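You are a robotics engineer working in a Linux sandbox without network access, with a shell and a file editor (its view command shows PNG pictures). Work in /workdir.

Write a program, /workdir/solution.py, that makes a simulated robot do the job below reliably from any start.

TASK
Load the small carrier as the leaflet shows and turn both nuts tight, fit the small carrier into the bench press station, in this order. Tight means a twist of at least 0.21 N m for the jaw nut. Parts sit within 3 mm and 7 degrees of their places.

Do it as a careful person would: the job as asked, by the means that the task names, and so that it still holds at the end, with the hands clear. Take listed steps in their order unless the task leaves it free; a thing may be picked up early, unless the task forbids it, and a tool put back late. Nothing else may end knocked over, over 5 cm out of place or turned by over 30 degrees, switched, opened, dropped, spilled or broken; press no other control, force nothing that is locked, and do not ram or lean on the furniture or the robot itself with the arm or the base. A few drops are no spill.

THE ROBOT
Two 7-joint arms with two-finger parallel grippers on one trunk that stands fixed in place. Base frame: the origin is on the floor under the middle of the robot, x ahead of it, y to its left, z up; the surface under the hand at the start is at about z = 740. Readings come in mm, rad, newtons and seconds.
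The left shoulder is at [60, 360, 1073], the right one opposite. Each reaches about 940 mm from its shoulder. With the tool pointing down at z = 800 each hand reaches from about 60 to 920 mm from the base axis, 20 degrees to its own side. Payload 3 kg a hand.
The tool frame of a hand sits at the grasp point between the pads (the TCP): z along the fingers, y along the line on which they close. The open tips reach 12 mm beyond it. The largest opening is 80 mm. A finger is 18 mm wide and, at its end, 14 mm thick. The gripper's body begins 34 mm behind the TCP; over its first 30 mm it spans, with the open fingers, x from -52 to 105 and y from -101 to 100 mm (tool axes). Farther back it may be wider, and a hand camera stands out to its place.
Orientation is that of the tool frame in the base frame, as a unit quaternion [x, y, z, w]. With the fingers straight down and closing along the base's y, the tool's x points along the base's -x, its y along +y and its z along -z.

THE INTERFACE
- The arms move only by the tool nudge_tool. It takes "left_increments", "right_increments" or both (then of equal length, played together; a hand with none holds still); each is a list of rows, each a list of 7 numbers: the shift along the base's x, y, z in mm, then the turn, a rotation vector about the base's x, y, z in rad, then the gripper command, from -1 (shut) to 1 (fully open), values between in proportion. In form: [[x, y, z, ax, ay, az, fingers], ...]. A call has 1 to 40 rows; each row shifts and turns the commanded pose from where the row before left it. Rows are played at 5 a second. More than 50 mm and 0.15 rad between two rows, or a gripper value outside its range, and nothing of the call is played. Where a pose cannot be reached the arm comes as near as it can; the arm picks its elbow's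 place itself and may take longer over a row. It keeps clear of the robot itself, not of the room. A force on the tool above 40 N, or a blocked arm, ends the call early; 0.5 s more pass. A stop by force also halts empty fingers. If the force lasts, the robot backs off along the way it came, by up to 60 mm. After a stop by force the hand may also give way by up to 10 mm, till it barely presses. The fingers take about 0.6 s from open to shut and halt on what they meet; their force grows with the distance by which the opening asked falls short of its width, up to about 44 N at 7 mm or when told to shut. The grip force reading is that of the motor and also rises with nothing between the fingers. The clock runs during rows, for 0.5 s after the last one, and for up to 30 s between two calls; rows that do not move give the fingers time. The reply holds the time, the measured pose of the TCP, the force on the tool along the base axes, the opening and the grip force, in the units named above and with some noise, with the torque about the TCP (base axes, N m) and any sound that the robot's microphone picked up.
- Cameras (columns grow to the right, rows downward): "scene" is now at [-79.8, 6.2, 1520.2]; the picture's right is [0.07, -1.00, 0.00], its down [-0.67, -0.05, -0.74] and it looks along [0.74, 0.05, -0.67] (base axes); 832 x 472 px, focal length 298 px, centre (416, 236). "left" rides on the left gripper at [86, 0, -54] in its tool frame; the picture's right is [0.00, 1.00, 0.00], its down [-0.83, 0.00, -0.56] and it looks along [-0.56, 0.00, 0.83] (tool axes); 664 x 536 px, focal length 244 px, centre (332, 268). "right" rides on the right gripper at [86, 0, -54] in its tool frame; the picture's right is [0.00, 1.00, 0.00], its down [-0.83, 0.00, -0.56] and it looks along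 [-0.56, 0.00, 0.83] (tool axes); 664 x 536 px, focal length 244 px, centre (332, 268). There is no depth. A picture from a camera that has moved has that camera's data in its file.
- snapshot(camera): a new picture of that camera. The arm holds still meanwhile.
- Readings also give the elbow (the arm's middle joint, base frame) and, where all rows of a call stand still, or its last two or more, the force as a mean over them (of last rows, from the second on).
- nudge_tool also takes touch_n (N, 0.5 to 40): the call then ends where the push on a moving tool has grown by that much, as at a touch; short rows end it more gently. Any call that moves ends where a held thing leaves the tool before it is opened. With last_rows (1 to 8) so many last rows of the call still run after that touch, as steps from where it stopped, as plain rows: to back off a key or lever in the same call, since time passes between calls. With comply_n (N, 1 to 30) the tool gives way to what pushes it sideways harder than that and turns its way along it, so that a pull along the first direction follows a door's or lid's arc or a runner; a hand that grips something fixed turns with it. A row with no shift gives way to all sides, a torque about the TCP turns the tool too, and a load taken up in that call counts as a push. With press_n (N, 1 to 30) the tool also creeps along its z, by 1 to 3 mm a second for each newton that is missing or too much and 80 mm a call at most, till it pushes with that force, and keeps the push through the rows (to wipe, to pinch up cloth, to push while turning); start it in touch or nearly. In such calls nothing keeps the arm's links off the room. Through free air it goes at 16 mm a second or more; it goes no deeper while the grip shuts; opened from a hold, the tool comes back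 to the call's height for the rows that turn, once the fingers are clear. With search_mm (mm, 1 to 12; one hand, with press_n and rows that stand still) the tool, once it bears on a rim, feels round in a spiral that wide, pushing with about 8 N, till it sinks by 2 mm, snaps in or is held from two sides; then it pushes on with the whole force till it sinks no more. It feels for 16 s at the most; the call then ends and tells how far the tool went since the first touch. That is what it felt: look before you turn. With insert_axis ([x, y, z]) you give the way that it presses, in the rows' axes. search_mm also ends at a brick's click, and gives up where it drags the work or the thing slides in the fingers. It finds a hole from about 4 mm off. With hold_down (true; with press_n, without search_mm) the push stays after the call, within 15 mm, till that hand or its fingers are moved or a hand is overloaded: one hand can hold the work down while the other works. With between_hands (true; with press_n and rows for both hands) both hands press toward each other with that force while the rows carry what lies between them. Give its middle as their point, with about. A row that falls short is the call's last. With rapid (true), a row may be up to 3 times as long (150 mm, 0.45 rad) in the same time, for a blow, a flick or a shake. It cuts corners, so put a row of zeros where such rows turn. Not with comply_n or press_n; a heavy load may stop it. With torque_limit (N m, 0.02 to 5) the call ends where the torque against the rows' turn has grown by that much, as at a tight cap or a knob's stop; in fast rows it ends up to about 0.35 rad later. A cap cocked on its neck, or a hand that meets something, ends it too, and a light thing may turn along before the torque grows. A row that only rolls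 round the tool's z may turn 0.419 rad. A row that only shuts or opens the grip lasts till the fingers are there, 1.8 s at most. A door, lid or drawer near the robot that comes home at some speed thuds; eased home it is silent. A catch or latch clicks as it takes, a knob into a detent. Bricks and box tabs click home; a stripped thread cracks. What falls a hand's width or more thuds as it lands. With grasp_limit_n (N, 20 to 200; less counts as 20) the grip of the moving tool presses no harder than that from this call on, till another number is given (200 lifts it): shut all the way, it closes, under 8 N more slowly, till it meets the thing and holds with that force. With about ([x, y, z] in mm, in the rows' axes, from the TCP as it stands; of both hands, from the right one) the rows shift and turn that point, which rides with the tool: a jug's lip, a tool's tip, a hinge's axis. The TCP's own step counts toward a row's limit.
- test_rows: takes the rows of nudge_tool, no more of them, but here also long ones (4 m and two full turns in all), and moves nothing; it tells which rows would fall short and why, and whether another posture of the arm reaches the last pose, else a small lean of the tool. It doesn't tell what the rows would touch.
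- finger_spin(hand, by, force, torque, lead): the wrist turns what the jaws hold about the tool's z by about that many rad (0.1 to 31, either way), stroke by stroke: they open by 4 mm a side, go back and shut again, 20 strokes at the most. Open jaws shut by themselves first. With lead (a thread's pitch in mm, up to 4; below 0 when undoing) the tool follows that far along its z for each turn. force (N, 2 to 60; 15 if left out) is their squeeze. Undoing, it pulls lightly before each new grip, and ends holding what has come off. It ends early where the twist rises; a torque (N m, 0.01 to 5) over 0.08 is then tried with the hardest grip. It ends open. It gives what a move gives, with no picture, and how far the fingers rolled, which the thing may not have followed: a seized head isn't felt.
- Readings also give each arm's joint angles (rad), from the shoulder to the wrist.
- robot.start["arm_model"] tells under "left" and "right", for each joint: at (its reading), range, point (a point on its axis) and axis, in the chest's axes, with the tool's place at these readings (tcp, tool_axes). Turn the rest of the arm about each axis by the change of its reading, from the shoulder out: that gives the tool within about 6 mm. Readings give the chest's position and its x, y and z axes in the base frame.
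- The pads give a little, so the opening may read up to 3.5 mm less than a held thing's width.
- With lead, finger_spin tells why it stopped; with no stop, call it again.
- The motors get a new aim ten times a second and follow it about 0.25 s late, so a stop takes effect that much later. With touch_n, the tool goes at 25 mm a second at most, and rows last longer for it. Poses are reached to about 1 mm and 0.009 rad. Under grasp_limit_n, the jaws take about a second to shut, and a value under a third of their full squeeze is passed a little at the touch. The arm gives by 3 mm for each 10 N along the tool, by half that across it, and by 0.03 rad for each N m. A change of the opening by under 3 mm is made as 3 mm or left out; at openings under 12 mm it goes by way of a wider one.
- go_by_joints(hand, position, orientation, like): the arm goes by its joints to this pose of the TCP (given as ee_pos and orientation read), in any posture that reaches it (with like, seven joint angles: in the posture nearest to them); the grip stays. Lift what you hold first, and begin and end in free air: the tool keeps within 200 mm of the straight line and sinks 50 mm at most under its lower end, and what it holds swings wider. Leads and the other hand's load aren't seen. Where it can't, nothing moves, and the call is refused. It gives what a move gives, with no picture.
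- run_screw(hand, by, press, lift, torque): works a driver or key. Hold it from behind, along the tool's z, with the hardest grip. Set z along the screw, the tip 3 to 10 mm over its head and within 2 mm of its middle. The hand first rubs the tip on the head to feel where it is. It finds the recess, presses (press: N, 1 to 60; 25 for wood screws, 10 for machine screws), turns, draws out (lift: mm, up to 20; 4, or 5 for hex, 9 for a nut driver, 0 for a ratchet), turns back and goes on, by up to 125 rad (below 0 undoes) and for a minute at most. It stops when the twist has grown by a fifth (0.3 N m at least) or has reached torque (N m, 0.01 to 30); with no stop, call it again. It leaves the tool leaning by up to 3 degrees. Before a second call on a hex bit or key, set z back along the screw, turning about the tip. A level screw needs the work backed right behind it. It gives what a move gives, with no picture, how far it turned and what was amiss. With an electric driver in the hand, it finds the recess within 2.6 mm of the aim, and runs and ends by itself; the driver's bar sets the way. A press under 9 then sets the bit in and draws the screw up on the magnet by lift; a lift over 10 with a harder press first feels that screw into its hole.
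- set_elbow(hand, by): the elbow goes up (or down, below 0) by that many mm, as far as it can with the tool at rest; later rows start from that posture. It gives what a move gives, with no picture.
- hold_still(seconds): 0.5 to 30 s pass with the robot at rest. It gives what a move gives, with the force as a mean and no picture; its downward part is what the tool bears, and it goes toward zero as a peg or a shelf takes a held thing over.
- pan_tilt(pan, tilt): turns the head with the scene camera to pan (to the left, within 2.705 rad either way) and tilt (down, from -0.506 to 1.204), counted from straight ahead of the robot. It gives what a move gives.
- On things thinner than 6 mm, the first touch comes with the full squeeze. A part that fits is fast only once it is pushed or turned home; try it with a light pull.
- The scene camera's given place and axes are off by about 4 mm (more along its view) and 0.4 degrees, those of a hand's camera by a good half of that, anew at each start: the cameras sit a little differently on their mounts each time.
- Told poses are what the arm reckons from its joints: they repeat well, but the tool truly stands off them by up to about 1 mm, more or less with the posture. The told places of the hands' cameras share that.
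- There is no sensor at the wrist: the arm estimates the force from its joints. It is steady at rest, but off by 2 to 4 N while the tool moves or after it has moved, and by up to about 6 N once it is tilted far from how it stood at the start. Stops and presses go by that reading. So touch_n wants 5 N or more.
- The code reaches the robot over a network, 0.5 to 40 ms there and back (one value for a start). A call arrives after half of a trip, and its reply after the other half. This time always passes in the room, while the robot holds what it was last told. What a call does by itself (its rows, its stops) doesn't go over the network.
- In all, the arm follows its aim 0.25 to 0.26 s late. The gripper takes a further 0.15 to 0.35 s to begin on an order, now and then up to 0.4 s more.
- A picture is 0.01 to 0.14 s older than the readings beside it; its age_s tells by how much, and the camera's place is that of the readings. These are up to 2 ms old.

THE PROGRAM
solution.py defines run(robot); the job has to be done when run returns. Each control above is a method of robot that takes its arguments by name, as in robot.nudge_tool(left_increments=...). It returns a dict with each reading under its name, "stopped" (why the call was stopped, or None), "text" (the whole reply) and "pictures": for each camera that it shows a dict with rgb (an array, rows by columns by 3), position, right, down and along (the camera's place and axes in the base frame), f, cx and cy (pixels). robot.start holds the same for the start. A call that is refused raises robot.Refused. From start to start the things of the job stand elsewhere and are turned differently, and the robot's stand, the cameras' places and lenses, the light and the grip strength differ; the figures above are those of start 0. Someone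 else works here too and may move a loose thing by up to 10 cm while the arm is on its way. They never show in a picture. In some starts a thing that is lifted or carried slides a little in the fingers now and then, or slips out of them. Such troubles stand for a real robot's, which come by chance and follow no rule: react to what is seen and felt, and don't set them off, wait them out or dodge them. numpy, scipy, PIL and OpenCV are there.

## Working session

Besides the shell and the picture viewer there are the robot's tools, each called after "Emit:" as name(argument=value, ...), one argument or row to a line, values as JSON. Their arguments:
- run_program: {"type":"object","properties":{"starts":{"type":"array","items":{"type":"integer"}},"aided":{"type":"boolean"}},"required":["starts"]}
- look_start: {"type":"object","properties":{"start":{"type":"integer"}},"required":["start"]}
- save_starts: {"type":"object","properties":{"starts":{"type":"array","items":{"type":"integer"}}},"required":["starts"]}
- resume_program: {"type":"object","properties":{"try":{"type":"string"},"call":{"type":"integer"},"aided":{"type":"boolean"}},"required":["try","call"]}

Start 0 reads:
t: 0.0
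left_ee_pos: [465.1, 250.6, 1052.0]
left_orientation: [0.0, 1.0, 0.0, -0.001]
left_ft_force: [0.0, 0.0, 0.0]
left_ft_torque: [0.0, 0.0, 0.0]
left_grip_width: 80.0
left_gripper_force: 0.1
left_joint angles: [0.11, -0.37, 0.147, 2.508, 0.065, 1.002, 0.211]
left_elbow: [20.9, 352.0, 1397.3]
right_ee_pos: [507.1, -118.7, 1076.1]
right_orientation: [-0.001, 1.0, 0.0, -0.001]
right_ft_force: [0.0, 0.0, 0.0]
right_ft_torque: [0.0, 0.0, 0.0]
right_grip_width: 80.0
right_gripper_force: 0.0
right_joint angles: [0.393, -0.12, 0.098, 2.196, 0.014, 1.066, 0.483]
right_elbow: [96.8, -335.9, 1397.0]
chest position: [0.1, 0.0, 1073.0]
chest axes: [[1.0, 0.0004, 0.0], [-0.0004, 1.0, 0.0], [0.0, 0.0, 1.0]]
head pan, tilt: [0.073, 0.737]
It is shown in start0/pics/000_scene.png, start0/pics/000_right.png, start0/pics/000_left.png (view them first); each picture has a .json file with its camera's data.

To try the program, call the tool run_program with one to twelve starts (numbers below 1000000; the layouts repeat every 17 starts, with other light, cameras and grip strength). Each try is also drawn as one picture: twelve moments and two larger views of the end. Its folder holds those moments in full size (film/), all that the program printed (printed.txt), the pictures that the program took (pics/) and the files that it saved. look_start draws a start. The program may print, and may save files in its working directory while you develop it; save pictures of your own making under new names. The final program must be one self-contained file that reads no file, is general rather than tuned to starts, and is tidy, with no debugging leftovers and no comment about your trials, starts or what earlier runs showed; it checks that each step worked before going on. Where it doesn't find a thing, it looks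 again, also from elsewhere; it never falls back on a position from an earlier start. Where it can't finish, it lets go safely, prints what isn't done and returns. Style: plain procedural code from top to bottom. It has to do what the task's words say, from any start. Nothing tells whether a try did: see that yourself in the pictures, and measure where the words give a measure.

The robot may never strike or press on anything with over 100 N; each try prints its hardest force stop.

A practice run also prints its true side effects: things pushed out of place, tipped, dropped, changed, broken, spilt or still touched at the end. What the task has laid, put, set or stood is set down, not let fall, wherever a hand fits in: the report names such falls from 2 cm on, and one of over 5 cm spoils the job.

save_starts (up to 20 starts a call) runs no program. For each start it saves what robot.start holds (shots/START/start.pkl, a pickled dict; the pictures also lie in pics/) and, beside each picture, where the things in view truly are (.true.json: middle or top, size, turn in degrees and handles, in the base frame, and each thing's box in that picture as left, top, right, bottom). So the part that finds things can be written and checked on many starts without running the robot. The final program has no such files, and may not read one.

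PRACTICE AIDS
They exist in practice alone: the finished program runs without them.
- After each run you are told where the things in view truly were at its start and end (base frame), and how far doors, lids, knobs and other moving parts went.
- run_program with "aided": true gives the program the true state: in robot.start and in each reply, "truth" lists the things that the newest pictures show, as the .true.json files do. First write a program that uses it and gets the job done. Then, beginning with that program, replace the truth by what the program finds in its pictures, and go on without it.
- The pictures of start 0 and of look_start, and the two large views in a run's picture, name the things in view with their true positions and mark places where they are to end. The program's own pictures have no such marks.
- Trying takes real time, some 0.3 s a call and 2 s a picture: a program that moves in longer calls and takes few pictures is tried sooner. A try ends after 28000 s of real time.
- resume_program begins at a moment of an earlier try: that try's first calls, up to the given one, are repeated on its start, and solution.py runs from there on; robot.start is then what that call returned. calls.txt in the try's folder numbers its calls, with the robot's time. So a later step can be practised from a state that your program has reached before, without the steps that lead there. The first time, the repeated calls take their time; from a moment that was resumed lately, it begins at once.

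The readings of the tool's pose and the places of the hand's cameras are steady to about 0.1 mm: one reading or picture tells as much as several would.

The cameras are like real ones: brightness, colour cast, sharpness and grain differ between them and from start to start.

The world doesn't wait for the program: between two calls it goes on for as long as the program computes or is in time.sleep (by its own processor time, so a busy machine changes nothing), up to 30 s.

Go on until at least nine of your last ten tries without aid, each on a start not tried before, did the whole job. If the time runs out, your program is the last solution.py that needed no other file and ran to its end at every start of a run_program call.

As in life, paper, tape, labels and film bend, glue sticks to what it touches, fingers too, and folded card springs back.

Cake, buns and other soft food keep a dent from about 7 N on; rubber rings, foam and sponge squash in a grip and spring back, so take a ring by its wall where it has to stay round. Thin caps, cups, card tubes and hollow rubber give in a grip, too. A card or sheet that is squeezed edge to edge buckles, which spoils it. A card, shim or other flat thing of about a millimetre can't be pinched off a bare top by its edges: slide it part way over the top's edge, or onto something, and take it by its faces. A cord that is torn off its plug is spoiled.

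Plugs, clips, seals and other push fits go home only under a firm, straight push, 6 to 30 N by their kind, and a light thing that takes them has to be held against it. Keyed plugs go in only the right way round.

```bash
cd /workdir; ls -laR . | head -60; cat start0/pics/*.json
```

```text
.:
total 16
drwxr-xr-x  4 agent agent 4096 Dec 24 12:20 .
drwxr-xr-x 22 root  root  4096 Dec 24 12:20 ..
drwxr-xr-x  2 agent agent 4096 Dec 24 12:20 pics
drwxr-xr-x  3 agent agent 4096 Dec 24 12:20 start0

./pics:
total 8
drwxr-xr-x 2 agent agent 4096 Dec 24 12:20 .
drwxr-xr-x 4 agent agent 4096 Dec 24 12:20 ..

./start0:
total 12
drwxr-xr-x 3 agent agent 4096 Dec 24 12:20 .
drwxr-xr-x 4 agent agent 4096 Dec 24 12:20 ..
drwxr-xr-x 2 agent agent 4096 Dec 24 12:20 pics

./start0/pics:
total 1384
drwxr-xr-x 2 agent agent   4096 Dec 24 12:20 .
drwxr-xr-x 3 agent agent   4096 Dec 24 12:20 ..
-rw-r--r-- 1 agent agent    192 Jan  1  1970 000_left.json
-rw-r--r-- 1 agent agent 451832 Jan  1  1970 000_left.png
-rw-r--r-- 1 agent agent    193 Jan  1  1970 000_right.json
-rw-r--r-- 1 agent agent 484845 Jan  1  1970 000_right.png
-rw-r--r-- 1 agent agent    191 Jan  1  1970 000_scene.json
-rw-r--r-- 1 agent agent 453600 Jan  1  1970 000_scene.png
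{"position": [379.0, 250.9, 1106.7], "right": [-0.0003, 1.0, -0.0003], "down": [0.8276, 0.0004, 0.5613], "along": [0.5613, -0.0, -0.8276], "f": 244.5, "cx": 332.0, "cy": 268.0, "age_s": 0.077}{"position": [420.2, -119.1, 1130.1], "right": [-0.0017, 1.0, 0.0009], "down": [0.8278, 0.001, 0.5609], "along": [0.5609, 0.0017, -0.8278], "f": 244.5, "cx": 332.0, "cy": 268.0, "age_s": 0.091}{"position": [-79.8, 6.2, 1520.2], "right": [0.074, -0.9973, 0.0], "down": [-0.6702, -0.0497, -0.7405], "along": [0.7385, 0.0548, -0.672], "f": 297.5, "cx": 416.0, "cy": 236.0, "age_s": 0.08}
```

View /workdir/start0/pics/000_scene.png

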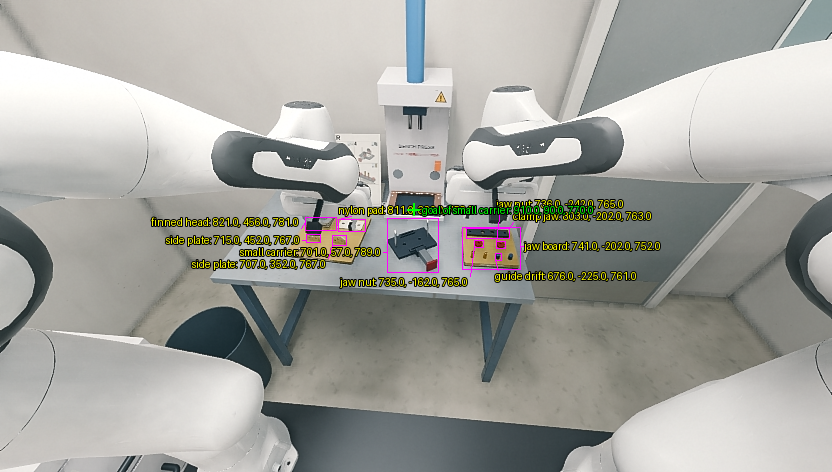

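View /workdir/start0/pics/000_right.png

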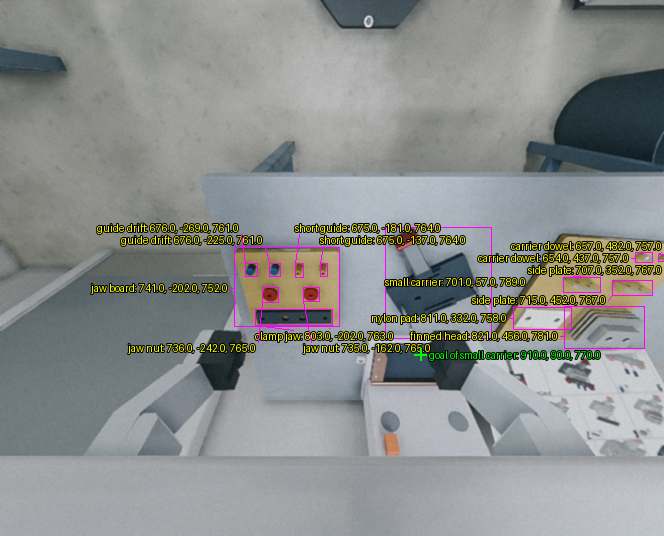

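View /workdir/start0/pics/000_left.png

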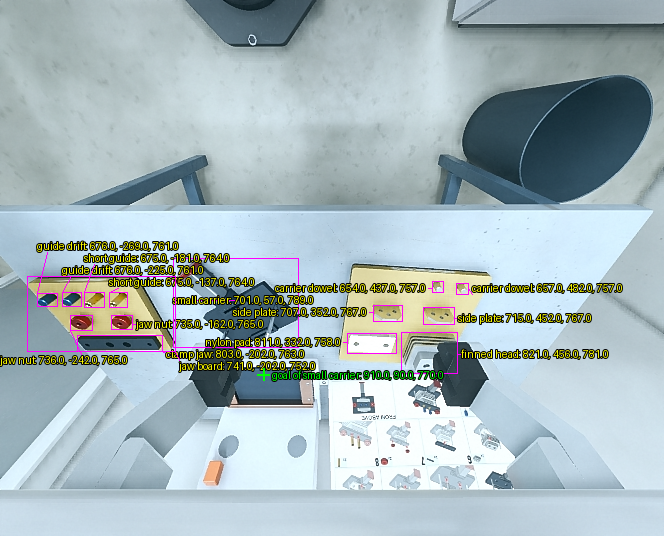

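Emit:
save_starts(
  starts=[0,1,2,3,4,5,6,7,8,9,10,11,12,13,14,15,16],
)

```text
shots/0: start.pkl, pics/000_scene.true.json, pics/000_right.true.json, pics/000_left.true.json
shots/1: start.pkl, pics/000_scene.true.json, pics/000_right.true.json, pics/000_left.true.json
shots/2: start.pkl, pics/000_scene.true.json, pics/000_right.true.json, pics/000_left.true.json
shots/3: start.pkl, pics/000_scene.true.json, pics/000_right.true.json, pics/000_left.true.json
shots/4: start.pkl, pics/000_scene.true.json, pics/000_right.true.json, pics/000_left.true.json
shots/5: start.pkl, pics/000_scene.true.json, pics/000_right.true.json, pics/000_left.true.json
shots/6: start.pkl, pics/000_scene.true.json, pics/000_right.true.json, pics/000_left.true.json
shots/7: start.pkl, pics/000_scene.true.json, pics/000_right.true.json, pics/000_left.true.json
shots/8: start.pkl, pics/000_scene.true.json, pics/000_right.true.json, pics/000_left.true.json
shots/9: start.pkl, pics/000_scene.true.json, pics/000_right.true.json, pics/000_left.true.json
shots/10: start.pkl, pics/000_scene.true.json, pics/000_right.true.json, pics/000_left.true.json
shots/11: start.pkl, pics/000_scene.true.json, pics/000_right.true.json, pics/000_left.true.json
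shots/12: start.pkl, pics/000_scene.true.json, pics/000_right.true.json, pics/000_left.true.json
shots/13: start.pkl, pics/000_scene.true.json, pics/000_right.true.json, pics/000_left.true.json
shots/14: start.pkl, pics/000_scene.true.json, pics/000_right.true.json, pics/000_left.true.json
shots/15: start.pkl, pics/000_scene.true.json, pics/000_right.true.json, pics/000_left.true.json
shots/16: start.pkl, pics/000_scene.true.json, pics/000_right.true.json, pics/000_left.true.json
```

```bash
cd /workdir; nproc; free -g; python3 -c "import sys,numpy,scipy,cv2,PIL;print(sys.version,numpy.__version__,scipy.__version__,cv2.__version__,PIL.__version__)"; pip list 2>/dev/null
```

```text
2
               total        used        free      shared  buff/cache   available
Mem:               3           0           3           0           0           3
Swap:              0           0           0
3.13.15 (main, Aug  5 2026, 12:25:43) [GCC 15.3.0] 2.3.5 1.16.1 4.12.0 12.3.0
```

```bash
cd /workdir; ls -R shots/0; cat shots/0/pics/000_scene.true.json; echo; cat shots/0/pics/000_left.true.json; echo; python3 -c "
import pickle
s=pickle.load(open('shots/0/start.pkl','rb'))
for k,v in s.items():
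    if k!='pictures': print(k,':',v)
print({k:{a:(b if a!='rgb' else b.shape) for a,b in v.items()} for k,v in s['pictures'].items()})
"
```

```text
shots/0:
pics
start.pkl

shots/0/pics:
000_left.json
000_left.png
000_left.true.json
000_right.json
000_right.png
000_right.true.json
000_scene.json
000_scene.png
000_scene.true.json
{"time_s": 0.0, "things": [{"name": "small carrier", "centre": [701.0, 57.0, 789.0], "size": [160.0, 207.0, 98.0], "yaw": -58.0, "tilt": 0, "foot_top_z": [740.0, 838.0], "handles": [[650.0, 25.0, 763.0]], "box": [387, 218, 438, 272]}, {"name": "carrier dowel", "centre": [657.0, 482.0, 757.0], "size": [12.0, 12.0, 26.0], "yaw": -95.0, "tilt": 0, "foot_top_z": [744.0, 770.0]}, {"name": "side plate", "centre": [715.0, 452.0, 767.0], "size": [50.0, 5.0, 46.0], "yaw": -95.0, "tilt": 0, "foot_top_z": [744.0, 790.0], "box": [306, 234, 320, 242]}, {"name": "carrier dowel", "centre": [654.0, 437.0, 757.0], "size": [12.0, 12.0, 26.0], "yaw": -95.0, "tilt": 0, "foot_top_z": [744.0, 770.0]}, {"name": "side plate", "centre": [707.0, 352.0, 767.0], "size": [50.0, 5.0, 46.0], "yaw": -95.0, "tilt": 0, "foot_top_z": [744.0, 790.0], "box": [332, 235, 346, 245]}, {"name": "nylon pad", "centre": [811.0, 332.0, 758.0], "size": [96.0, 52.0, 8.0], "yaw": -95.0, "tilt": 0, "foot_top_z": [754.0, 762.0], "box": [338, 219, 365, 231]}, {"name": "finned head", "centre": [821.0, 456.0, 781.0], "size": [96.0, 78.0, 54.0], "yaw": -95.0, "tilt": 0, "foot_top_z": [754.0, 808.0], "box": [305, 217, 336, 230]}, {"name": "clamp jaw", "centre": [803.0, -202.0, 763.0], "size": [160.0, 36.0, 10.0], "yaw": -89.0, "tilt": 0, "foot_top_z": [758.0, 768.0], "box": [466, 228, 509, 238]}, {"name": "short guide", "centre": [675.0, -137.0, 764.0], "size": [12.0, 12.0, 40.0], "yaw": -89.0, "tilt":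 0, "foot_top_z": [744.0, 784.0]}, {"name": "guide drift", "centre": [676.0, -225.0, 761.0], "size": [16.0, 16.0, 33.0], "yaw": -89.0, "tilt": 0, "foot_top_z": [745.0, 778.0], "box": [495, 253, 501, 260]}, {"name": "short guide", "centre": [675.0, -181.0, 764.0], "size": [12.0, 12.0, 40.0], "yaw": -89.0, "tilt": 0, "foot_top_z": [744.0, 784.0]}, {"name": "guide drift", "centre": [676.0, -269.0, 761.0], "size": [16.0, 16.0, 33.0], "yaw": -89.0, "tilt": 0, "foot_top_z": [745.0, 778.0]}, {"name": "jaw nut", "centre": [735.0, -162.0, 765.0], "size": [30.0, 30.0, 15.0], "yaw": -89.0, "tilt": 0, "foot_top_z": [758.0, 773.0], "box": [474, 240, 483, 247]}, {"name": "jaw nut", "centre": [736.0, -242.0, 765.0], "size": [30.0, 30.0, 15.0], "yaw": -89.0, "tilt": 0, "foot_top_z": [758.0, 773.0], "box": [496, 241, 505, 248]}, {"name": "bench press station", "top": [910.0, 90.0, 770.0], "size": [164.0, 211.0], "yaw": -90.0}, {"name": "jaw board", "centre": [741.0, -202.0, 752.0], "size": [190.0, 190.0, 24.0], "yaw": -89.0, "tilt": 0, "foot_top_z": [740.0, 764.0], "box": [462, 227, 520, 269]}]}
{"time_s": 0.0, "things": [{"name": "small carrier", "centre": [701.0, 57.0, 789.0], "size": [160.0, 207.0, 98.0], "yaw": -58.0, "tilt": 0, "foot_top_z": [740.0, 838.0], "handles": [[650.0, 25.0, 763.0]], "box": [173, 258, 298, 347]}, {"name": "carrier dowel", "centre": [657.0, 482.0, 757.0], "size": [12.0, 12.0, 26.0], "yaw": -95.0, "tilt": 0, "foot_top_z": [744.0, 770.0], "box": [456, 283, 468, 294]}, {"name": "side plate", "centre": [715.0, 452.0, 767.0], "size": [50.0, 5.0, 46.0], "yaw": -95.0, "tilt": 0, "foot_top_z": [744.0, 790.0], "box": [423, 307, 454, 324]}, {"name": "carrier dowel", "centre": [654.0, 437.0, 757.0], "size": [12.0, 12.0, 26.0], "yaw": -95.0, "tilt": 0, "foot_top_z": [744.0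, 770.0], "box": [432, 281, 443, 292]}, {"name": "side plate", "centre": [707.0, 352.0, 767.0], "size": [50.0, 5.0, 46.0], "yaw": -95.0, "tilt": 0, "foot_top_z": [744.0, 790.0], "box": [373, 305, 402, 321]}, {"name": "nylon pad", "centre": [811.0, 332.0, 758.0], "size": [96.0, 52.0, 8.0], "yaw": -95.0, "tilt": 0, "foot_top_z": [754.0, 762.0], "box": [347, 333, 396, 353]}, {"name": "finned head", "centre": [821.0, 456.0, 781.0], "size": [96.0, 78.0, 54.0], "yaw": -95.0, "tilt": 0, "foot_top_z": [754.0, 808.0], "box": [401, 332, 457, 373]}, {"name": "clamp jaw", "centre": [803.0, -202.0, 763.0], "size": [160.0, 36.0, 10.0], "yaw": -89.0, "tilt": 0, "foot_top_z": [758.0, 768.0], "box": [77, 335, 162, 351]}, {"name": "short guide", "centre": [675.0, -137.0, 764.0], "size": [12.0, 12.0, 40.0], "yaw": -89.0, "tilt": 0, "foot_top_z": [744.0, 784.0], "box": [109, 292, 127, 307]}, {"name": "guide drift", "centre": [676.0, -225.0, 761.0], "size": [16.0, 16.0, 33.0], "yaw": -89.0, "tilt": 0, "foot_top_z": [745.0, 778.0], "box": [62, 292, 81, 306]}, {"name": "short guide", "centre": [675.0, -181.0, 764.0], "size": [12.0, 12.0, 40.0], "yaw": -89.0, "tilt": 0, "foot_top_z": [744.0, 784.0], "box": [84, 292, 104, 307]}, {"name": "guide drift", "centre": [676.0, -269.0, 761.0], "size": [16.0, 16.0, 33.0], "yaw": -89.0, "tilt": 0, "foot_top_z": [745.0, 778.0], "box": [37, 293, 57, 306]}, {"name": "jaw nut", "centre": [735.0, -162.0, 765.0], "size": [30.0, 30.0, 15.0], "yaw": -89.0, "tilt": 0, "foot_top_z": [758.0, 773.0], "box": [111, 315, 132, 329]}, {"name": "jaw nut", "centre": [736.0, -242.0, 765.0], "size": [30.0, 30.0, 15.0], "yaw": -89.0, "tilt": 0, "foot_top_z": [758.0, 773.0], "box": [70, 315, 92, 330]}, {"name": "bench press station", "top": [910.0, 90.0, 770.0], "size": [164.0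, 211.0], "yaw": -90.0}, {"name": "jaw board", "centre": [741.0, -202.0, 752.0], "size": [190.0, 190.0, 24.0], "yaw": -89.0, "tilt": 0, "foot_top_z": [740.0, 764.0], "box": [27, 276, 175, 351]}]}
stopped : None
text : t: 0.0
left_ee_pos: [465.1, 250.6, 1052.0]
left_orientation: [0.0, 1.0, 0.0, -0.001]
left_ft_force: [0.0, 0.0, 0.0]
left_ft_torque: [0.0, 0.0, 0.0]
left_grip_width: 80.0
left_gripper_force: 0.1
left_joint angles: [0.11, -0.37, 0.147, 2.508, 0.065, 1.002, 0.211]
left_elbow: [20.9, 352.0, 1397.3]
right_ee_pos: [507.1, -118.7, 1076.1]
right_orientation: [-0.001, 1.0, 0.0, -0.001]
right_ft_force: [0.0, 0.0, 0.0]
right_ft_torque: [0.0, 0.0, 0.0]
right_grip_width: 80.0
right_gripper_force: 0.0
right_joint angles: [0.393, -0.12, 0.098, 2.196, 0.014, 1.066, 0.483]
right_elbow: [96.8, -335.9, 1397.0]
chest position: [0.1, 0.0, 1073.0]
chest axes: [[1.0, 0.0004, 0.0], [-0.0004, 1.0, 0.0], [0.0, 0.0, 1.0]]
head pan, tilt: [0.073, 0.737]
t : 0.0
left_ee_pos : [465.1, 250.6, 1052.0]
left_orientation : [0.0, 1.0, 0.0, -0.001]
left_ft_force : [0.0, 0.0, 0.0]
left_ft_torque : [0.0, 0.0, 0.0]
left_grip_width : 80.0
left_gripper_force : 0.1
left_joint angles : [0.11, -0.37, 0.147, 2.508, 0.065, 1.002, 0.211]
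left_elbow : [20.9, 352.0, 1397.3]
right_ee_pos : [507.1, -118.7, 1076.1]
right_orientation : [-0.001, 1.0, 0.0, -0.001]
right_ft_force : [0.0, 0.0, 0.0]
right_ft_torque : [0.0, 0.0, 0.0]
right_grip_width : 80.0
right_gripper_force : 0.0
right_joint angles : [0.393, -0.12, 0.098, 2.196, 0.014, 1.066, 0.483]
right_elbow : [96.8, -335.9, 1397.0]
chest position : [0.1, 0.0, 1073.0]
chest axes : [[1.0, 0.0004, 0.0], [-0.0004, 1.0, 0.0], [0.0, 0.0, 1.0]]
head pan, tilt : [0.073, 0.737]
arm_model : {'left': {'at': [0.11048, -0.36949, 0.14626, 2.50786, 0.0637, 1.0013, 0.21206], 'range': [[-2.86234, 2.86234], [-1.72788, 1.72788], [-2.86234, 2.86234], [0.10472, 3.03687], [-2.86234, 2.86234], [-0.57596, 3.12414], [-3.64774, 2.07694]], 'point': [[60.0, 360.0, 0.0], [60.0, 360.0, 0.0], [-53.4, 372.6, 294.7], [20.9, 352.2, 324.2], [379.2, 269.4, 186.2], [379.2, 269.4, 186.2], [465.1, 250.7, 79.1]], 'axis': [[0.0, 0.0, -1.0], [0.1102, 0.9939, 0.0], [0.3589, -0.0398, -0.9325], [0.2442, 0.9683, 0.0527], [-0.8227, 0.1781, 0.5399], [0.2109, 0.9775, -0.001], [0.001, 0.0008, 1.0]], 'slides': [False, False, False, False, False, False, False], 'tcp': [465.0, 250.7, -20.9], 'tool_axes': [[-1.0, 0.0005, 0.001], [0.0005, 1.0, -0.0008], [-0.001, -0.0008, -1.0]]}, 'right': {'at': [0.39305, -0.12095, 0.09844, 2.1958, 0.01449, 1.06709, 0.48311], 'range': [[-2.86234, 2.86234], [-1.72788, 1.72788], [-2.86234, 2.86234], [0.10472, 3.03687], [-2.86234, 2.86234], [-0.57596, 3.12414], [-3.64774, 2.07694]], 'point': [[60.0, -360.0, 0.0], [60.0, -360.0, 0.0], [24.8, -374.6, 313.7], [97.0, -335.9, 323.6], [429.3, -159.9, 210.1], [429.3, -159.9, 210.1], [507.0, -118.9, 103.1]], 'axis': [[0.0, 0.0, 1.0], [-0.383, 0.9237, 0.0], [-0.1114, -0.0462, 0.9927], [-0.4712, 0.8819, -0.0118], [0.7747, 0.4075, -0.4835], [-0.4651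, 0.8853, 0.0008], [-0.0012, 0.0003, -1.0]], 'slides': [False, False, False, False, False, False, False], 'tcp': [506.9, -118.9, 3.1], 'tool_axes': [[-1.0, -0.0006, 0.0012], [-0.0006, 1.0, 0.0003], [-0.0012, 0.0003, -1.0]]}}
{'scene': {'position': array([ -79.8,    6.2, 1520.2]), 'right': array([ 0.074 , -0.9973,  0.    ]), 'down': array([-0.6702, -0.0497, -0.7405]), 'along': array([ 0.7385,  0.0548, -0.672 ]), 'f': 297.5, 'cx': 416.0, 'cy': 236.0, 'age_s': 0.08, 'rgb': (472, 832, 3)}, 'right': {'position': array([ 420.2, -119.1, 1130.1]), 'right': array([-1.7e-03,  1.0e+00,  9.0e-04]), 'down': array([0.8278, 0.001 , 0.5609]), 'along': array([ 0.5609,  0.0017, -0.8278]), 'f': 244.5, 'cx': 332.0, 'cy': 268.0, 'age_s': 0.091, 'rgb': (536, 664, 3)}, 'left': {'position': array([ 379. ,  250.9, 1106.7]), 'right': array([-3.e-04,  1.e+00, -3.e-04]), 'down': array([8.276e-01, 4.000e-04, 5.613e-01]), 'along': array([ 0.5613, -0.    , -0.8276]), 'f': 244.5, 'cx': 332.0, 'cy': 268.0, 'age_s': 0.077, 'rgb': (536, 664, 3)}}
```

```bash
cd /workdir; cat > summ.py <<'E'
import json,glob,pickle
for s in range(17):
    th={}
    seen=set()
    L=[]
    for c in ('scene','left','right'):
        for t in json.load(open(f'shots/{s}/pics/000_{c}.true.json'))['things']:
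            k=(t['name'],tuple(t.get('centre',t.get('top'))))
            if k in seen: continue
            seen.add(k);L.append(t)
    st=pickle.load(open(f'shots/{s}/start.pkl','rb'))
    print('== start',s,st['left_ee_pos'],st['right_ee_pos'],st['head pan, tilt'],st['chest position'],st['pictures']['left']['f'],st['pictures']['scene']['f'])
    for t in sorted(L,key=lambda t:t['name']):
        print('   ',t['name'],t.get('centre',t.get('top')),t['size'],t['yaw'],t.get('foot_top_z',''),t.get('handles',''))
E
python3 summ.py | head -150
python3 - <<'E'
from PIL import Image
W=Image.new('RGB',(3*640,6*360))
for s in range(17):
    im=Image.open(f'/workdir/shots/{s}/pics/000_scene.png').crop((256,100,576,280+0)).resize((640,360),Image.LANCZOS)
    W.paste(im,((s%3)*640,(s//3)*360))
W.save('/workdir/pics/all_scene.png')
E
```

```text
== start 0 [465.1, 250.6, 1052.0] [507.1, -118.7, 1076.1] [0.073, 0.737] [0.1, 0.0, 1073.0] 244.5 297.5
    bench press station [910.0, 90.0, 770.0] [164.0, 211.0] -90.0  
    carrier dowel [657.0, 482.0, 757.0] [12.0, 12.0, 26.0] -95.0 [744.0, 770.0] 
    carrier dowel [654.0, 437.0, 757.0] [12.0, 12.0, 26.0] -95.0 [744.0, 770.0] 
    clamp jaw [803.0, -202.0, 763.0] [160.0, 36.0, 10.0] -89.0 [758.0, 768.0] 
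    finned head [821.0, 456.0, 781.0] [96.0, 78.0, 54.0] -95.0 [754.0, 808.0] 
    guide drift [676.0, -225.0, 761.0] [16.0, 16.0, 33.0] -89.0 [745.0, 778.0] 
    guide drift [676.0, -269.0, 761.0] [16.0, 16.0, 33.0] -89.0 [745.0, 778.0] 
    jaw board [741.0, -202.0, 752.0] [190.0, 190.0, 24.0] -89.0 [740.0, 764.0] 
    jaw nut [735.0, -162.0, 765.0] [30.0, 30.0, 15.0] -89.0 [758.0, 773.0] 
    jaw nut [736.0, -242.0, 765.0] [30.0, 30.0, 15.0] -89.0 [758.0, 773.0] 
    nylon pad [811.0, 332.0, 758.0] [96.0, 52.0, 8.0] -95.0 [754.0, 762.0] 
    short guide [675.0, -137.0, 764.0] [12.0, 12.0, 40.0] -89.0 [744.0, 784.0] 
    short guide [675.0, -181.0, 764.0] [12.0, 12.0, 40.0] -89.0 [744.0, 784.0] 
    side plate [715.0, 452.0, 767.0] [50.0, 5.0, 46.0] -95.0 [744.0, 790.0] 
    side plate [707.0, 352.0, 767.0] [50.0, 5.0, 46.0] -95.0 [744.0, 790.0] 
    small carrier [701.0, 57.0, 789.0] [160.0, 207.0, 98.0] -58.0 [740.0, 838.0] [[650.0, 25.0, 763.0]]
== start 1 [445.2, 329.0, 1118.7] [666.4, -165.4, 1085.4] [0.211, 0.759] [-0.0, -0.1, 1073.0] 244.5 377.0
    bench press station [910.0, 90.0, 770.0] [164.0, 211.0] -90.0  
    carrier dowel [652.0, 483.0, 757.0] [12.0, 12.0, 26.0] -105.0 [744.0, 770.0] 
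    carrier dowel [640.0, 440.0, 757.0] [12.0, 12.0, 26.0] -105.0 [744.0, 770.0] 
    clamp jaw [769.0, -145.0, 763.0] [160.0, 36.0, 10.0] -107.0 [758.0, 768.0] 
    finned head [808.0, 429.0, 781.0] [96.0, 78.0, 54.0] -105.0 [754.0, 808.0] 
    guide drift [641.0, -128.0, 761.0] [16.0, 16.0, 33.0] -107.0 [745.0, 778.0] 
    guide drift [628.0, -170.0, 761.0] [16.0, 16.0, 33.0] -107.0 [745.0, 778.0] 
    jaw board [710.0, -127.0, 752.0] [190.0, 190.0, 24.0] -107.0 [740.0, 764.0] 
    jaw nut [717.0, -87.0, 765.0] [30.0, 30.0, 15.0] -107.0 [758.0, 773.0] 
    jaw nut [693.0, -163.0, 765.0] [30.0, 30.0, 15.0] -107.0 [758.0, 773.0] 
    nylon pad [777.0, 309.0, 758.0] [96.0, 52.0, 8.0] -105.0 [754.0, 762.0] 
    short guide [667.0, -44.0, 764.0] [12.0, 12.0, 40.0] -107.0 [744.0, 784.0] 
    short guide [654.0, -86.0, 764.0] [12.0, 12.0, 40.0] -107.0 [744.0, 784.0] 
    side plate [703.0, 444.0, 767.0] [50.0, 5.0, 46.0] -105.0 [744.0, 790.0] 
    side plate [678.0, 347.0, 767.0] [50.0, 5.0, 46.0] -105.0 [744.0, 790.0] 
    small carrier [653.0, 122.0, 789.0] [160.0, 207.0, 98.0] -89.0 [740.0, 838.0] [[592.0, 121.0, 763.0]]
== start 2 [539.6, 290.9, 1023.3] [613.5, -172.9, 1048.1] [0.143, 0.757] [-0.1, 0.0, 1073.1] 244.5 295.5
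    bench press station [910.0, 90.0, 770.0] [164.0, 211.0] -90.0  
    carrier dowel [610.0, 397.0, 757.0] [12.0, 12.0, 26.0] -85.0 [744.0, 770.0] 
    carrier dowel [613.0, 352.0, 757.0] [12.0, 12.0, 26.0] -85.0 [744.0, 770.0] 
    clamp jaw [708.0, -104.0, 763.0] [160.0, 36.0, 10.0] -88.0 [758.0, 768.0] 
    finned head [775.0, 397.0, 781.0] [96.0, 78.0, 54.0] -85.0 [754.0, 808.0] 
    guide drift [582.0, -131.0, 761.0] [16.0, 16.0, 33.0] -88.0 [745.0, 778.0] 
    guide drift [584.0, -175.0, 761.0] [16.0, 16.0, 33.0] -88.0 [745.0, 778.0] 
    jaw board [647.0, -107.0, 752.0] [190.0, 190.0, 24.0] -88.0 [740.0, 764.0] 
    jaw nut [640.0, -67.0, 765.0] [30.0, 30.0, 15.0] -88.0 [758.0, 773.0] 
    jaw nut [643.0, -147.0, 765.0] [30.0, 30.0, 15.0] -88.0 [758.0, 773.0] 
    nylon pad [785.0, 274.0, 758.0] [96.0, 52.0, 8.0] -85.0 [754.0, 762.0] 
    short guide [579.0, -43.0, 764.0] [12.0, 12.0, 40.0] -88.0 [744.0, 784.0] 
    short guide [581.0, -87.0, 764.0] [12.0, 12.0, 40.0] -88.0 [744.0, 784.0] 
    side plate [672.0, 377.0, 767.0] [50.0, 5.0, 46.0] -85.0 [744.0, 790.0] 
    side plate [680.0, 277.0, 767.0] [50.0, 5.0, 46.0] -85.0 [744.0, 790.0] 
    small carrier [682.0, 93.0, 789.0] [160.0, 207.0, 98.0] -90.0 [740.0, 838.0] [[622.0, 93.0, 763.0]]
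== start 3 [541.5, 298.8, 1073.8] [648.2, -196.0, 1082.0] [0.093, 0.731] [-0.0, -0.1, 1073.2] 244.5 300.5
    bench press station [910.0, 90.0, 770.0] [164.0, 211.0] -90.0  
    carrier dowel [648.0, 437.0, 757.0] [12.0, 12.0, 26.0] -98.0 [744.0, 770.0] 
    carrier dowel [642.0, 393.0, 757.0] [12.0, 12.0, 26.0] -98.0 [744.0, 770.0] 
    clamp jaw [743.0, -135.0, 763.0] [160.0, 36.0, 10.0] -98.0 [758.0, 768.0] 
    finned head [810.0, 402.0, 781.0] [96.0, 78.0, 54.0] -98.0 [754.0, 808.0] 
    guide drift [614.0, -139.0, 761.0] [16.0, 16.0, 33.0] -98.0 [745.0, 778.0] 
    guide drift [608.0, -182.0, 761.0] [16.0, 16.0, 33.0] -98.0 [745.0, 778.0] 
    jaw board [681.0, -126.0, 752.0] [190.0, 190.0, 24.0] -98.0 [740.0, 764.0] 
    jaw nut [682.0, -86.0, 765.0] [30.0, 30.0, 15.0] -98.0 [758.0, 773.0] 
    jaw nut [671.0, -165.0, 765.0] [30.0, 30.0, 15.0] -98.0 [758.0, 773.0] 
    nylon pad [794.0, 280.0, 758.0] [96.0, 52.0, 8.0] -98.0 [754.0, 762.0] 
    short guide [626.0, -52.0, 764.0] [12.0, 12.0, 40.0] -98.0 [744.0, 784.0] 
    short guide [620.0, -95.0, 764.0] [12.0, 12.0, 40.0] -98.0 [744.0, 784.0] 
    side plate [705.0, 405.0, 767.0] [50.0, 5.0, 46.0] -98.0 [744.0, 790.0] 
    side plate [691.0, 305.0, 767.0] [50.0, 5.0, 46.0] -98.0 [744.0, 790.0] 
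    small carrier [668.0, 92.0, 789.0] [160.0, 207.0, 98.0] -86.0 [740.0, 838.0] [[608.0, 88.0, 763.0]]
== start 4 [439.1, 292.6, 1071.1] [684.1, -121.0, 1110.3] [0.23, 0.803] [-0.1, -0.1, 1073.0] 244.5 313.9
    bench press station [910.0, 90.0, 770.0] [164.0, 211.0] -90.0  
    carrier dowel [595.0, 427.0, 757.0] [12.0, 12.0, 26.0] -99.0 [744.0, 770.0] 
    carrier dowel [588.0, 382.0, 757.0] [12.0, 12.0, 26.0] -99.0 [744.0, 770.0] 
    clamp jaw [736.0, -151.0, 763.0] [160.0, 36.0, 10.0] -92.0 [758.0, 768.0] 
    finned head [756.0, 388.0, 781.0] [96.0, 78.0, 54.0] -99.0 [754.0, 808.0] 
    guide drift [608.0, -168.0, 761.0] [16.0, 16.0, 33.0] -92.0 [745.0, 778.0] 
    guide drift [606.0, -212.0, 761.0] [16.0, 16.0, 33.0] -92.0 [745.0, 778.0] 
    jaw board [674.0, -148.0, 752.0] [190.0, 190.0, 24.0] -92.0 [740.0, 764.0] 
    jaw nut [670.0, -108.0, 765.0] [30.0, 30.0, 15.0] -92.0 [758.0, 773.0] 
    jaw nut [667.0, -188.0, 765.0] [30.0, 30.0, 15.0] -92.0 [758.0, 773.0] 
    nylon pad [737.0, 265.0, 758.0] [96.0, 52.0, 8.0] -99.0 [754.0, 762.0] 
    short guide [611.0, -80.0, 764.0] [12.0, 12.0, 40.0] -92.0 [744.0, 784.0] 
    short guide [610.0, -124.0, 764.0] [12.0, 12.0, 40.0] -92.0 [744.0, 784.0] 
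    side plate [651.0, 393.0, 767.0] [50.0, 5.0, 46.0] -99.0 [744.0, 790.0] 
    side plate [635.0, 294.0, 767.0] [50.0, 5.0, 46.0] -99.0 [744.0, 790.0] 
    small carrier [673.0, 50.0, 789.0] [160.0, 207.0, 98.0] -93.0 [740.0, 838.0] [[613.0, 52.0, 763.0]]
== start 5 [474.3, 270.7, 1115.1] [668.8, -100.6, 1097.4] [0.129, 0.721] [0.1, -0.1, 1073.2] 244.5 381.6
    bench press station [910.0, 90.0, 770.0] [164.0, 211.0] -90.0  
    carrier dowel [657.0, 506.0, 757.0] [12.0, 12.0, 26.0] -115.0 [744.0, 770.0] 
    carrier dowel [638.0, 465.0, 757.0] [12.0, 12.0, 26.0] -115.0 [744.0, 770.0] 
    clamp jaw [778.0, -120.0, 763.0] [160.0, 36.0, 10.0] -67.0 [758.0, 768.0] 
    finned head [801.0, 425.0, 781.0] [96.0, 78.0, 54.0] -115.0 [754.0, 808.0] 
    guide drift [669.0, -190.0, 761.0] [16.0, 16.0, 33.0] -67.0 [745.0, 778.0] 
    guide drift [687.0, -230.0, 761.0] [16.0, 16.0, 33.0] -67.0 [745.0, 778.0] 
    jaw board [721.0, -144.0, 752.0] [190.0, 190.0, 24.0] -67.0 [740.0, 764.0] 
    jaw nut [701.0, -109.0, 765.0] [30.0, 30.0, 15.0] -67.0 [758.0, 773.0] 
    jaw nut [732.0, -183.0, 765.0] [30.0, 30.0, 15.0] -67.0 [758.0, 773.0] 
    nylon pad [749.0, 312.0, 758.0] [96.0, 52.0, 8.0] -115.0 [754.0, 762.0] 
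    short guide [635.0, -108.0, 764.0] [12.0, 12.0, 40.0] -67.0 [744.0, 784.0] 
    short guide [652.0, -149.0, 764.0] [12.0, 12.0, 40.0] -67.0 [744.0, 784.0] 
    side plate [701.0, 458.0, 767.0] [50.0, 5.0, 46.0] -115.0 [744.0, 790.0] 
    side plate [659.0, 367.0, 767.0] [50.0, 5.0, 46.0] -115.0 [744.0, 790.0] 
    small carrier [723.0, 83.0, 789.0] [160.0, 207.0, 98.0] -92.0 [740.0, 838.0] [[663.0, 85.0, 763.0]]
== start 6 [320.1, 689.6, 1043.0] [612.3, -220.3, 1085.2] [0.12, 0.738] [0.0, 0.1, 1073.0] 244.5 338.7
    bench press station [910.0, 90.0, 770.0] [164.0, 211.0] -90.0  
    carrier dowel [668.0, 512.0, 757.0] [12.0, 12.0, 26.0] -107.0 [744.0, 770.0] 
    clamp jaw [775.0, -143.0, 763.0] [160.0, 36.0, 10.0] -58.0 [758.0, 768.0] 
    finned head [822.0, 451.0, 781.0] [96.0, 78.0, 54.0] -107.0 [754.0, 808.0] 
    guide drift [678.0, -228.0, 761.0] [16.0, 16.0, 33.0] -58.0 [745.0, 778.0] 
    guide drift [702.0, -266.0, 761.0] [16.0, 16.0, 33.0] -58.0 [745.0, 778.0] 
    jaw board [722.0, -175.0, 752.0] [190.0, 190.0, 24.0] -58.0 [740.0, 764.0] 
    jaw nut [697.0, -144.0, 765.0] [30.0, 30.0, 15.0] -58.0 [758.0, 773.0] 
    jaw nut [739.0, -212.0, 765.0] [30.0, 30.0, 15.0] -58.0 [758.0, 773.0] 
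    nylon pad [786.0, 333.0, 758.0] [96.0, 52.0, 8.0] -107.0 [754.0, 762.0] 
    short guide [632.0, -153.0, 764.0] [12.0, 12.0, 40.0] -58.0 [744.0, 784.0] 
    short guide [655.0, -191.0, 764.0] [12.0, 12.0, 40.0] -58.0 [744.0, 784.0] 
    side plate [718.0, 471.0, 767.0] [50.0, 5.0, 46.0] -107.0 [744.0, 790.0] 
    side plate [689.0, 375.0, 767.0] [50.0, 5.0, 46.0] -107.0 [744.0, 790.0] 
    small carrier [711.0, 85.0, 789.0] [160.0, 207.0, 98.0] -107.0 [740.0, 838.0] [[653.0, 103.0, 763.0]]
== start 7 [517.8, 354.7, 1055.4] [501.4, -174.7, 1098.1] [0.04, 0.771] [-0.1, -0.1, 1073.0] 244.5 312.2
    bench press station [910.0, 90.0, 770.0] [164.0, 211.0] -90.0  
    carrier dowel [596.0, 465.0, 757.0] [12.0, 12.0, 26.0] -95.0 [744.0, 770.0] 
    carrier dowel [593.0, 420.0, 757.0] [12.0, 12.0, 26.0] -95.0 [744.0, 770.0] 
    clamp jaw [797.0, -175.0, 763.0] [160.0, 36.0, 10.0] -102.0 [758.0, 768.0] 
    finned head [760.0, 438.0, 781.0] [96.0, 78.0, 54.0] -95.0 [754.0, 808.0] 
    guide drift [668.0, -170.0, 761.0] [16.0, 16.0, 33.0] -102.0 [745.0, 778.0] 
    guide drift [659.0, -213.0, 761.0] [16.0, 16.0, 33.0] -102.0 [745.0, 778.0] 
    head board [695.0, 381.0, 747.0] [250.0, 260.0, 14.0] -95.0 [740.0, 754.0] 
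    jaw nut [740.0, -122.0, 765.0] [30.0, 30.0, 15.0] -102.0 [758.0, 773.0] 
    jaw nut [723.0, -200.0, 765.0] [30.0, 30.0, 15.0] -102.0 [758.0, 773.0] 
    nylon pad [749.0, 314.0, 758.0] [96.0, 52.0, 8.0] -95.0 [754.0, 762.0] 
    short guide [687.0, -84.0, 764.0] [12.0, 12.0, 40.0] -102.0 [744.0, 784.0] 
    short guide [678.0, -127.0, 764.0] [12.0, 12.0, 40.0] -102.0 [744.0, 784.0] 
    side plate [654.0, 435.0, 767.0] [50.0, 5.0, 46.0] -95.0 [744.0, 790.0] 
    side plate [646.0, 335.0, 767.0] [50.0, 5.0, 46.0] -95.0 [744.0, 790.0] 
    small carrier [720.0, 102.0, 789.0] [160.0, 207.0, 98.0] -118.0 [740.0, 838.0] [[667.0, 130.0, 763.0]]
== start 8 [606.8, 304.8, 1107.0] [495.9, -177.4, 1049.9] [0.171, 0.756] [-0.1, -0.2, 1073.1] 244.5 321.4
    bench press station [910.0, 90.0, 770.0] [164.0, 211.0] -90.0  
    carrier dowel [615.0, 440.0, 757.0] [12.0, 12.0, 26.0] -73.0 [744.0, 770.0] 
    carrier dowel [628.0, 397.0, 757.0] [12.0, 12.0, 26.0] -73.0 [744.0, 770.0] 
    clamp jaw [873.0, -209.0, 763.0] [160.0, 36.0, 10.0] -112.0 [758.0, 768.0] 
    finned head [776.0, 475.0, 781.0] [96.0, 78.0, 54.0] -73.0 [754.0, 808.0] 
    guide drift [746.0, -183.0, 761.0] [16.0, 16.0, 33.0] -112.0 [745.0, 778.0] 
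    guide drift [730.0, -224.0, 761.0] [16.0, 16.0, 33.0] -112.0 [745.0, 778.0] 
    head board [737.0, 398.0, 747.0] [250.0, 260.0, 14.0] -73.0 [740.0, 754.0] 
    jaw nut [825.0, -147.0, 765.0] [30.0, 30.0, 15.0] -112.0 [758.0, 773.0] 
    jaw nut [796.0, -222.0, 765.0] [30.0, 30.0, 15.0] -112.0 [758.0, 773.0] 
    nylon pad [812.0, 356.0, 758.0] [96.0, 52.0, 8.0] -73.0 [754.0, 762.0] 
    short guide [779.0, -101.0, 764.0] [12.0, 12.0, 40.0] -112.0 [744.0, 784.0] 
    short guide [763.0, -142.0, 764.0] [12.0, 12.0, 40.0] -112.0 [744.0, 784.0] 
    side plate [679.0, 433.0, 767.0] [50.0, 5.0, 46.0] -73.0 [744.0, 790.0] 
```

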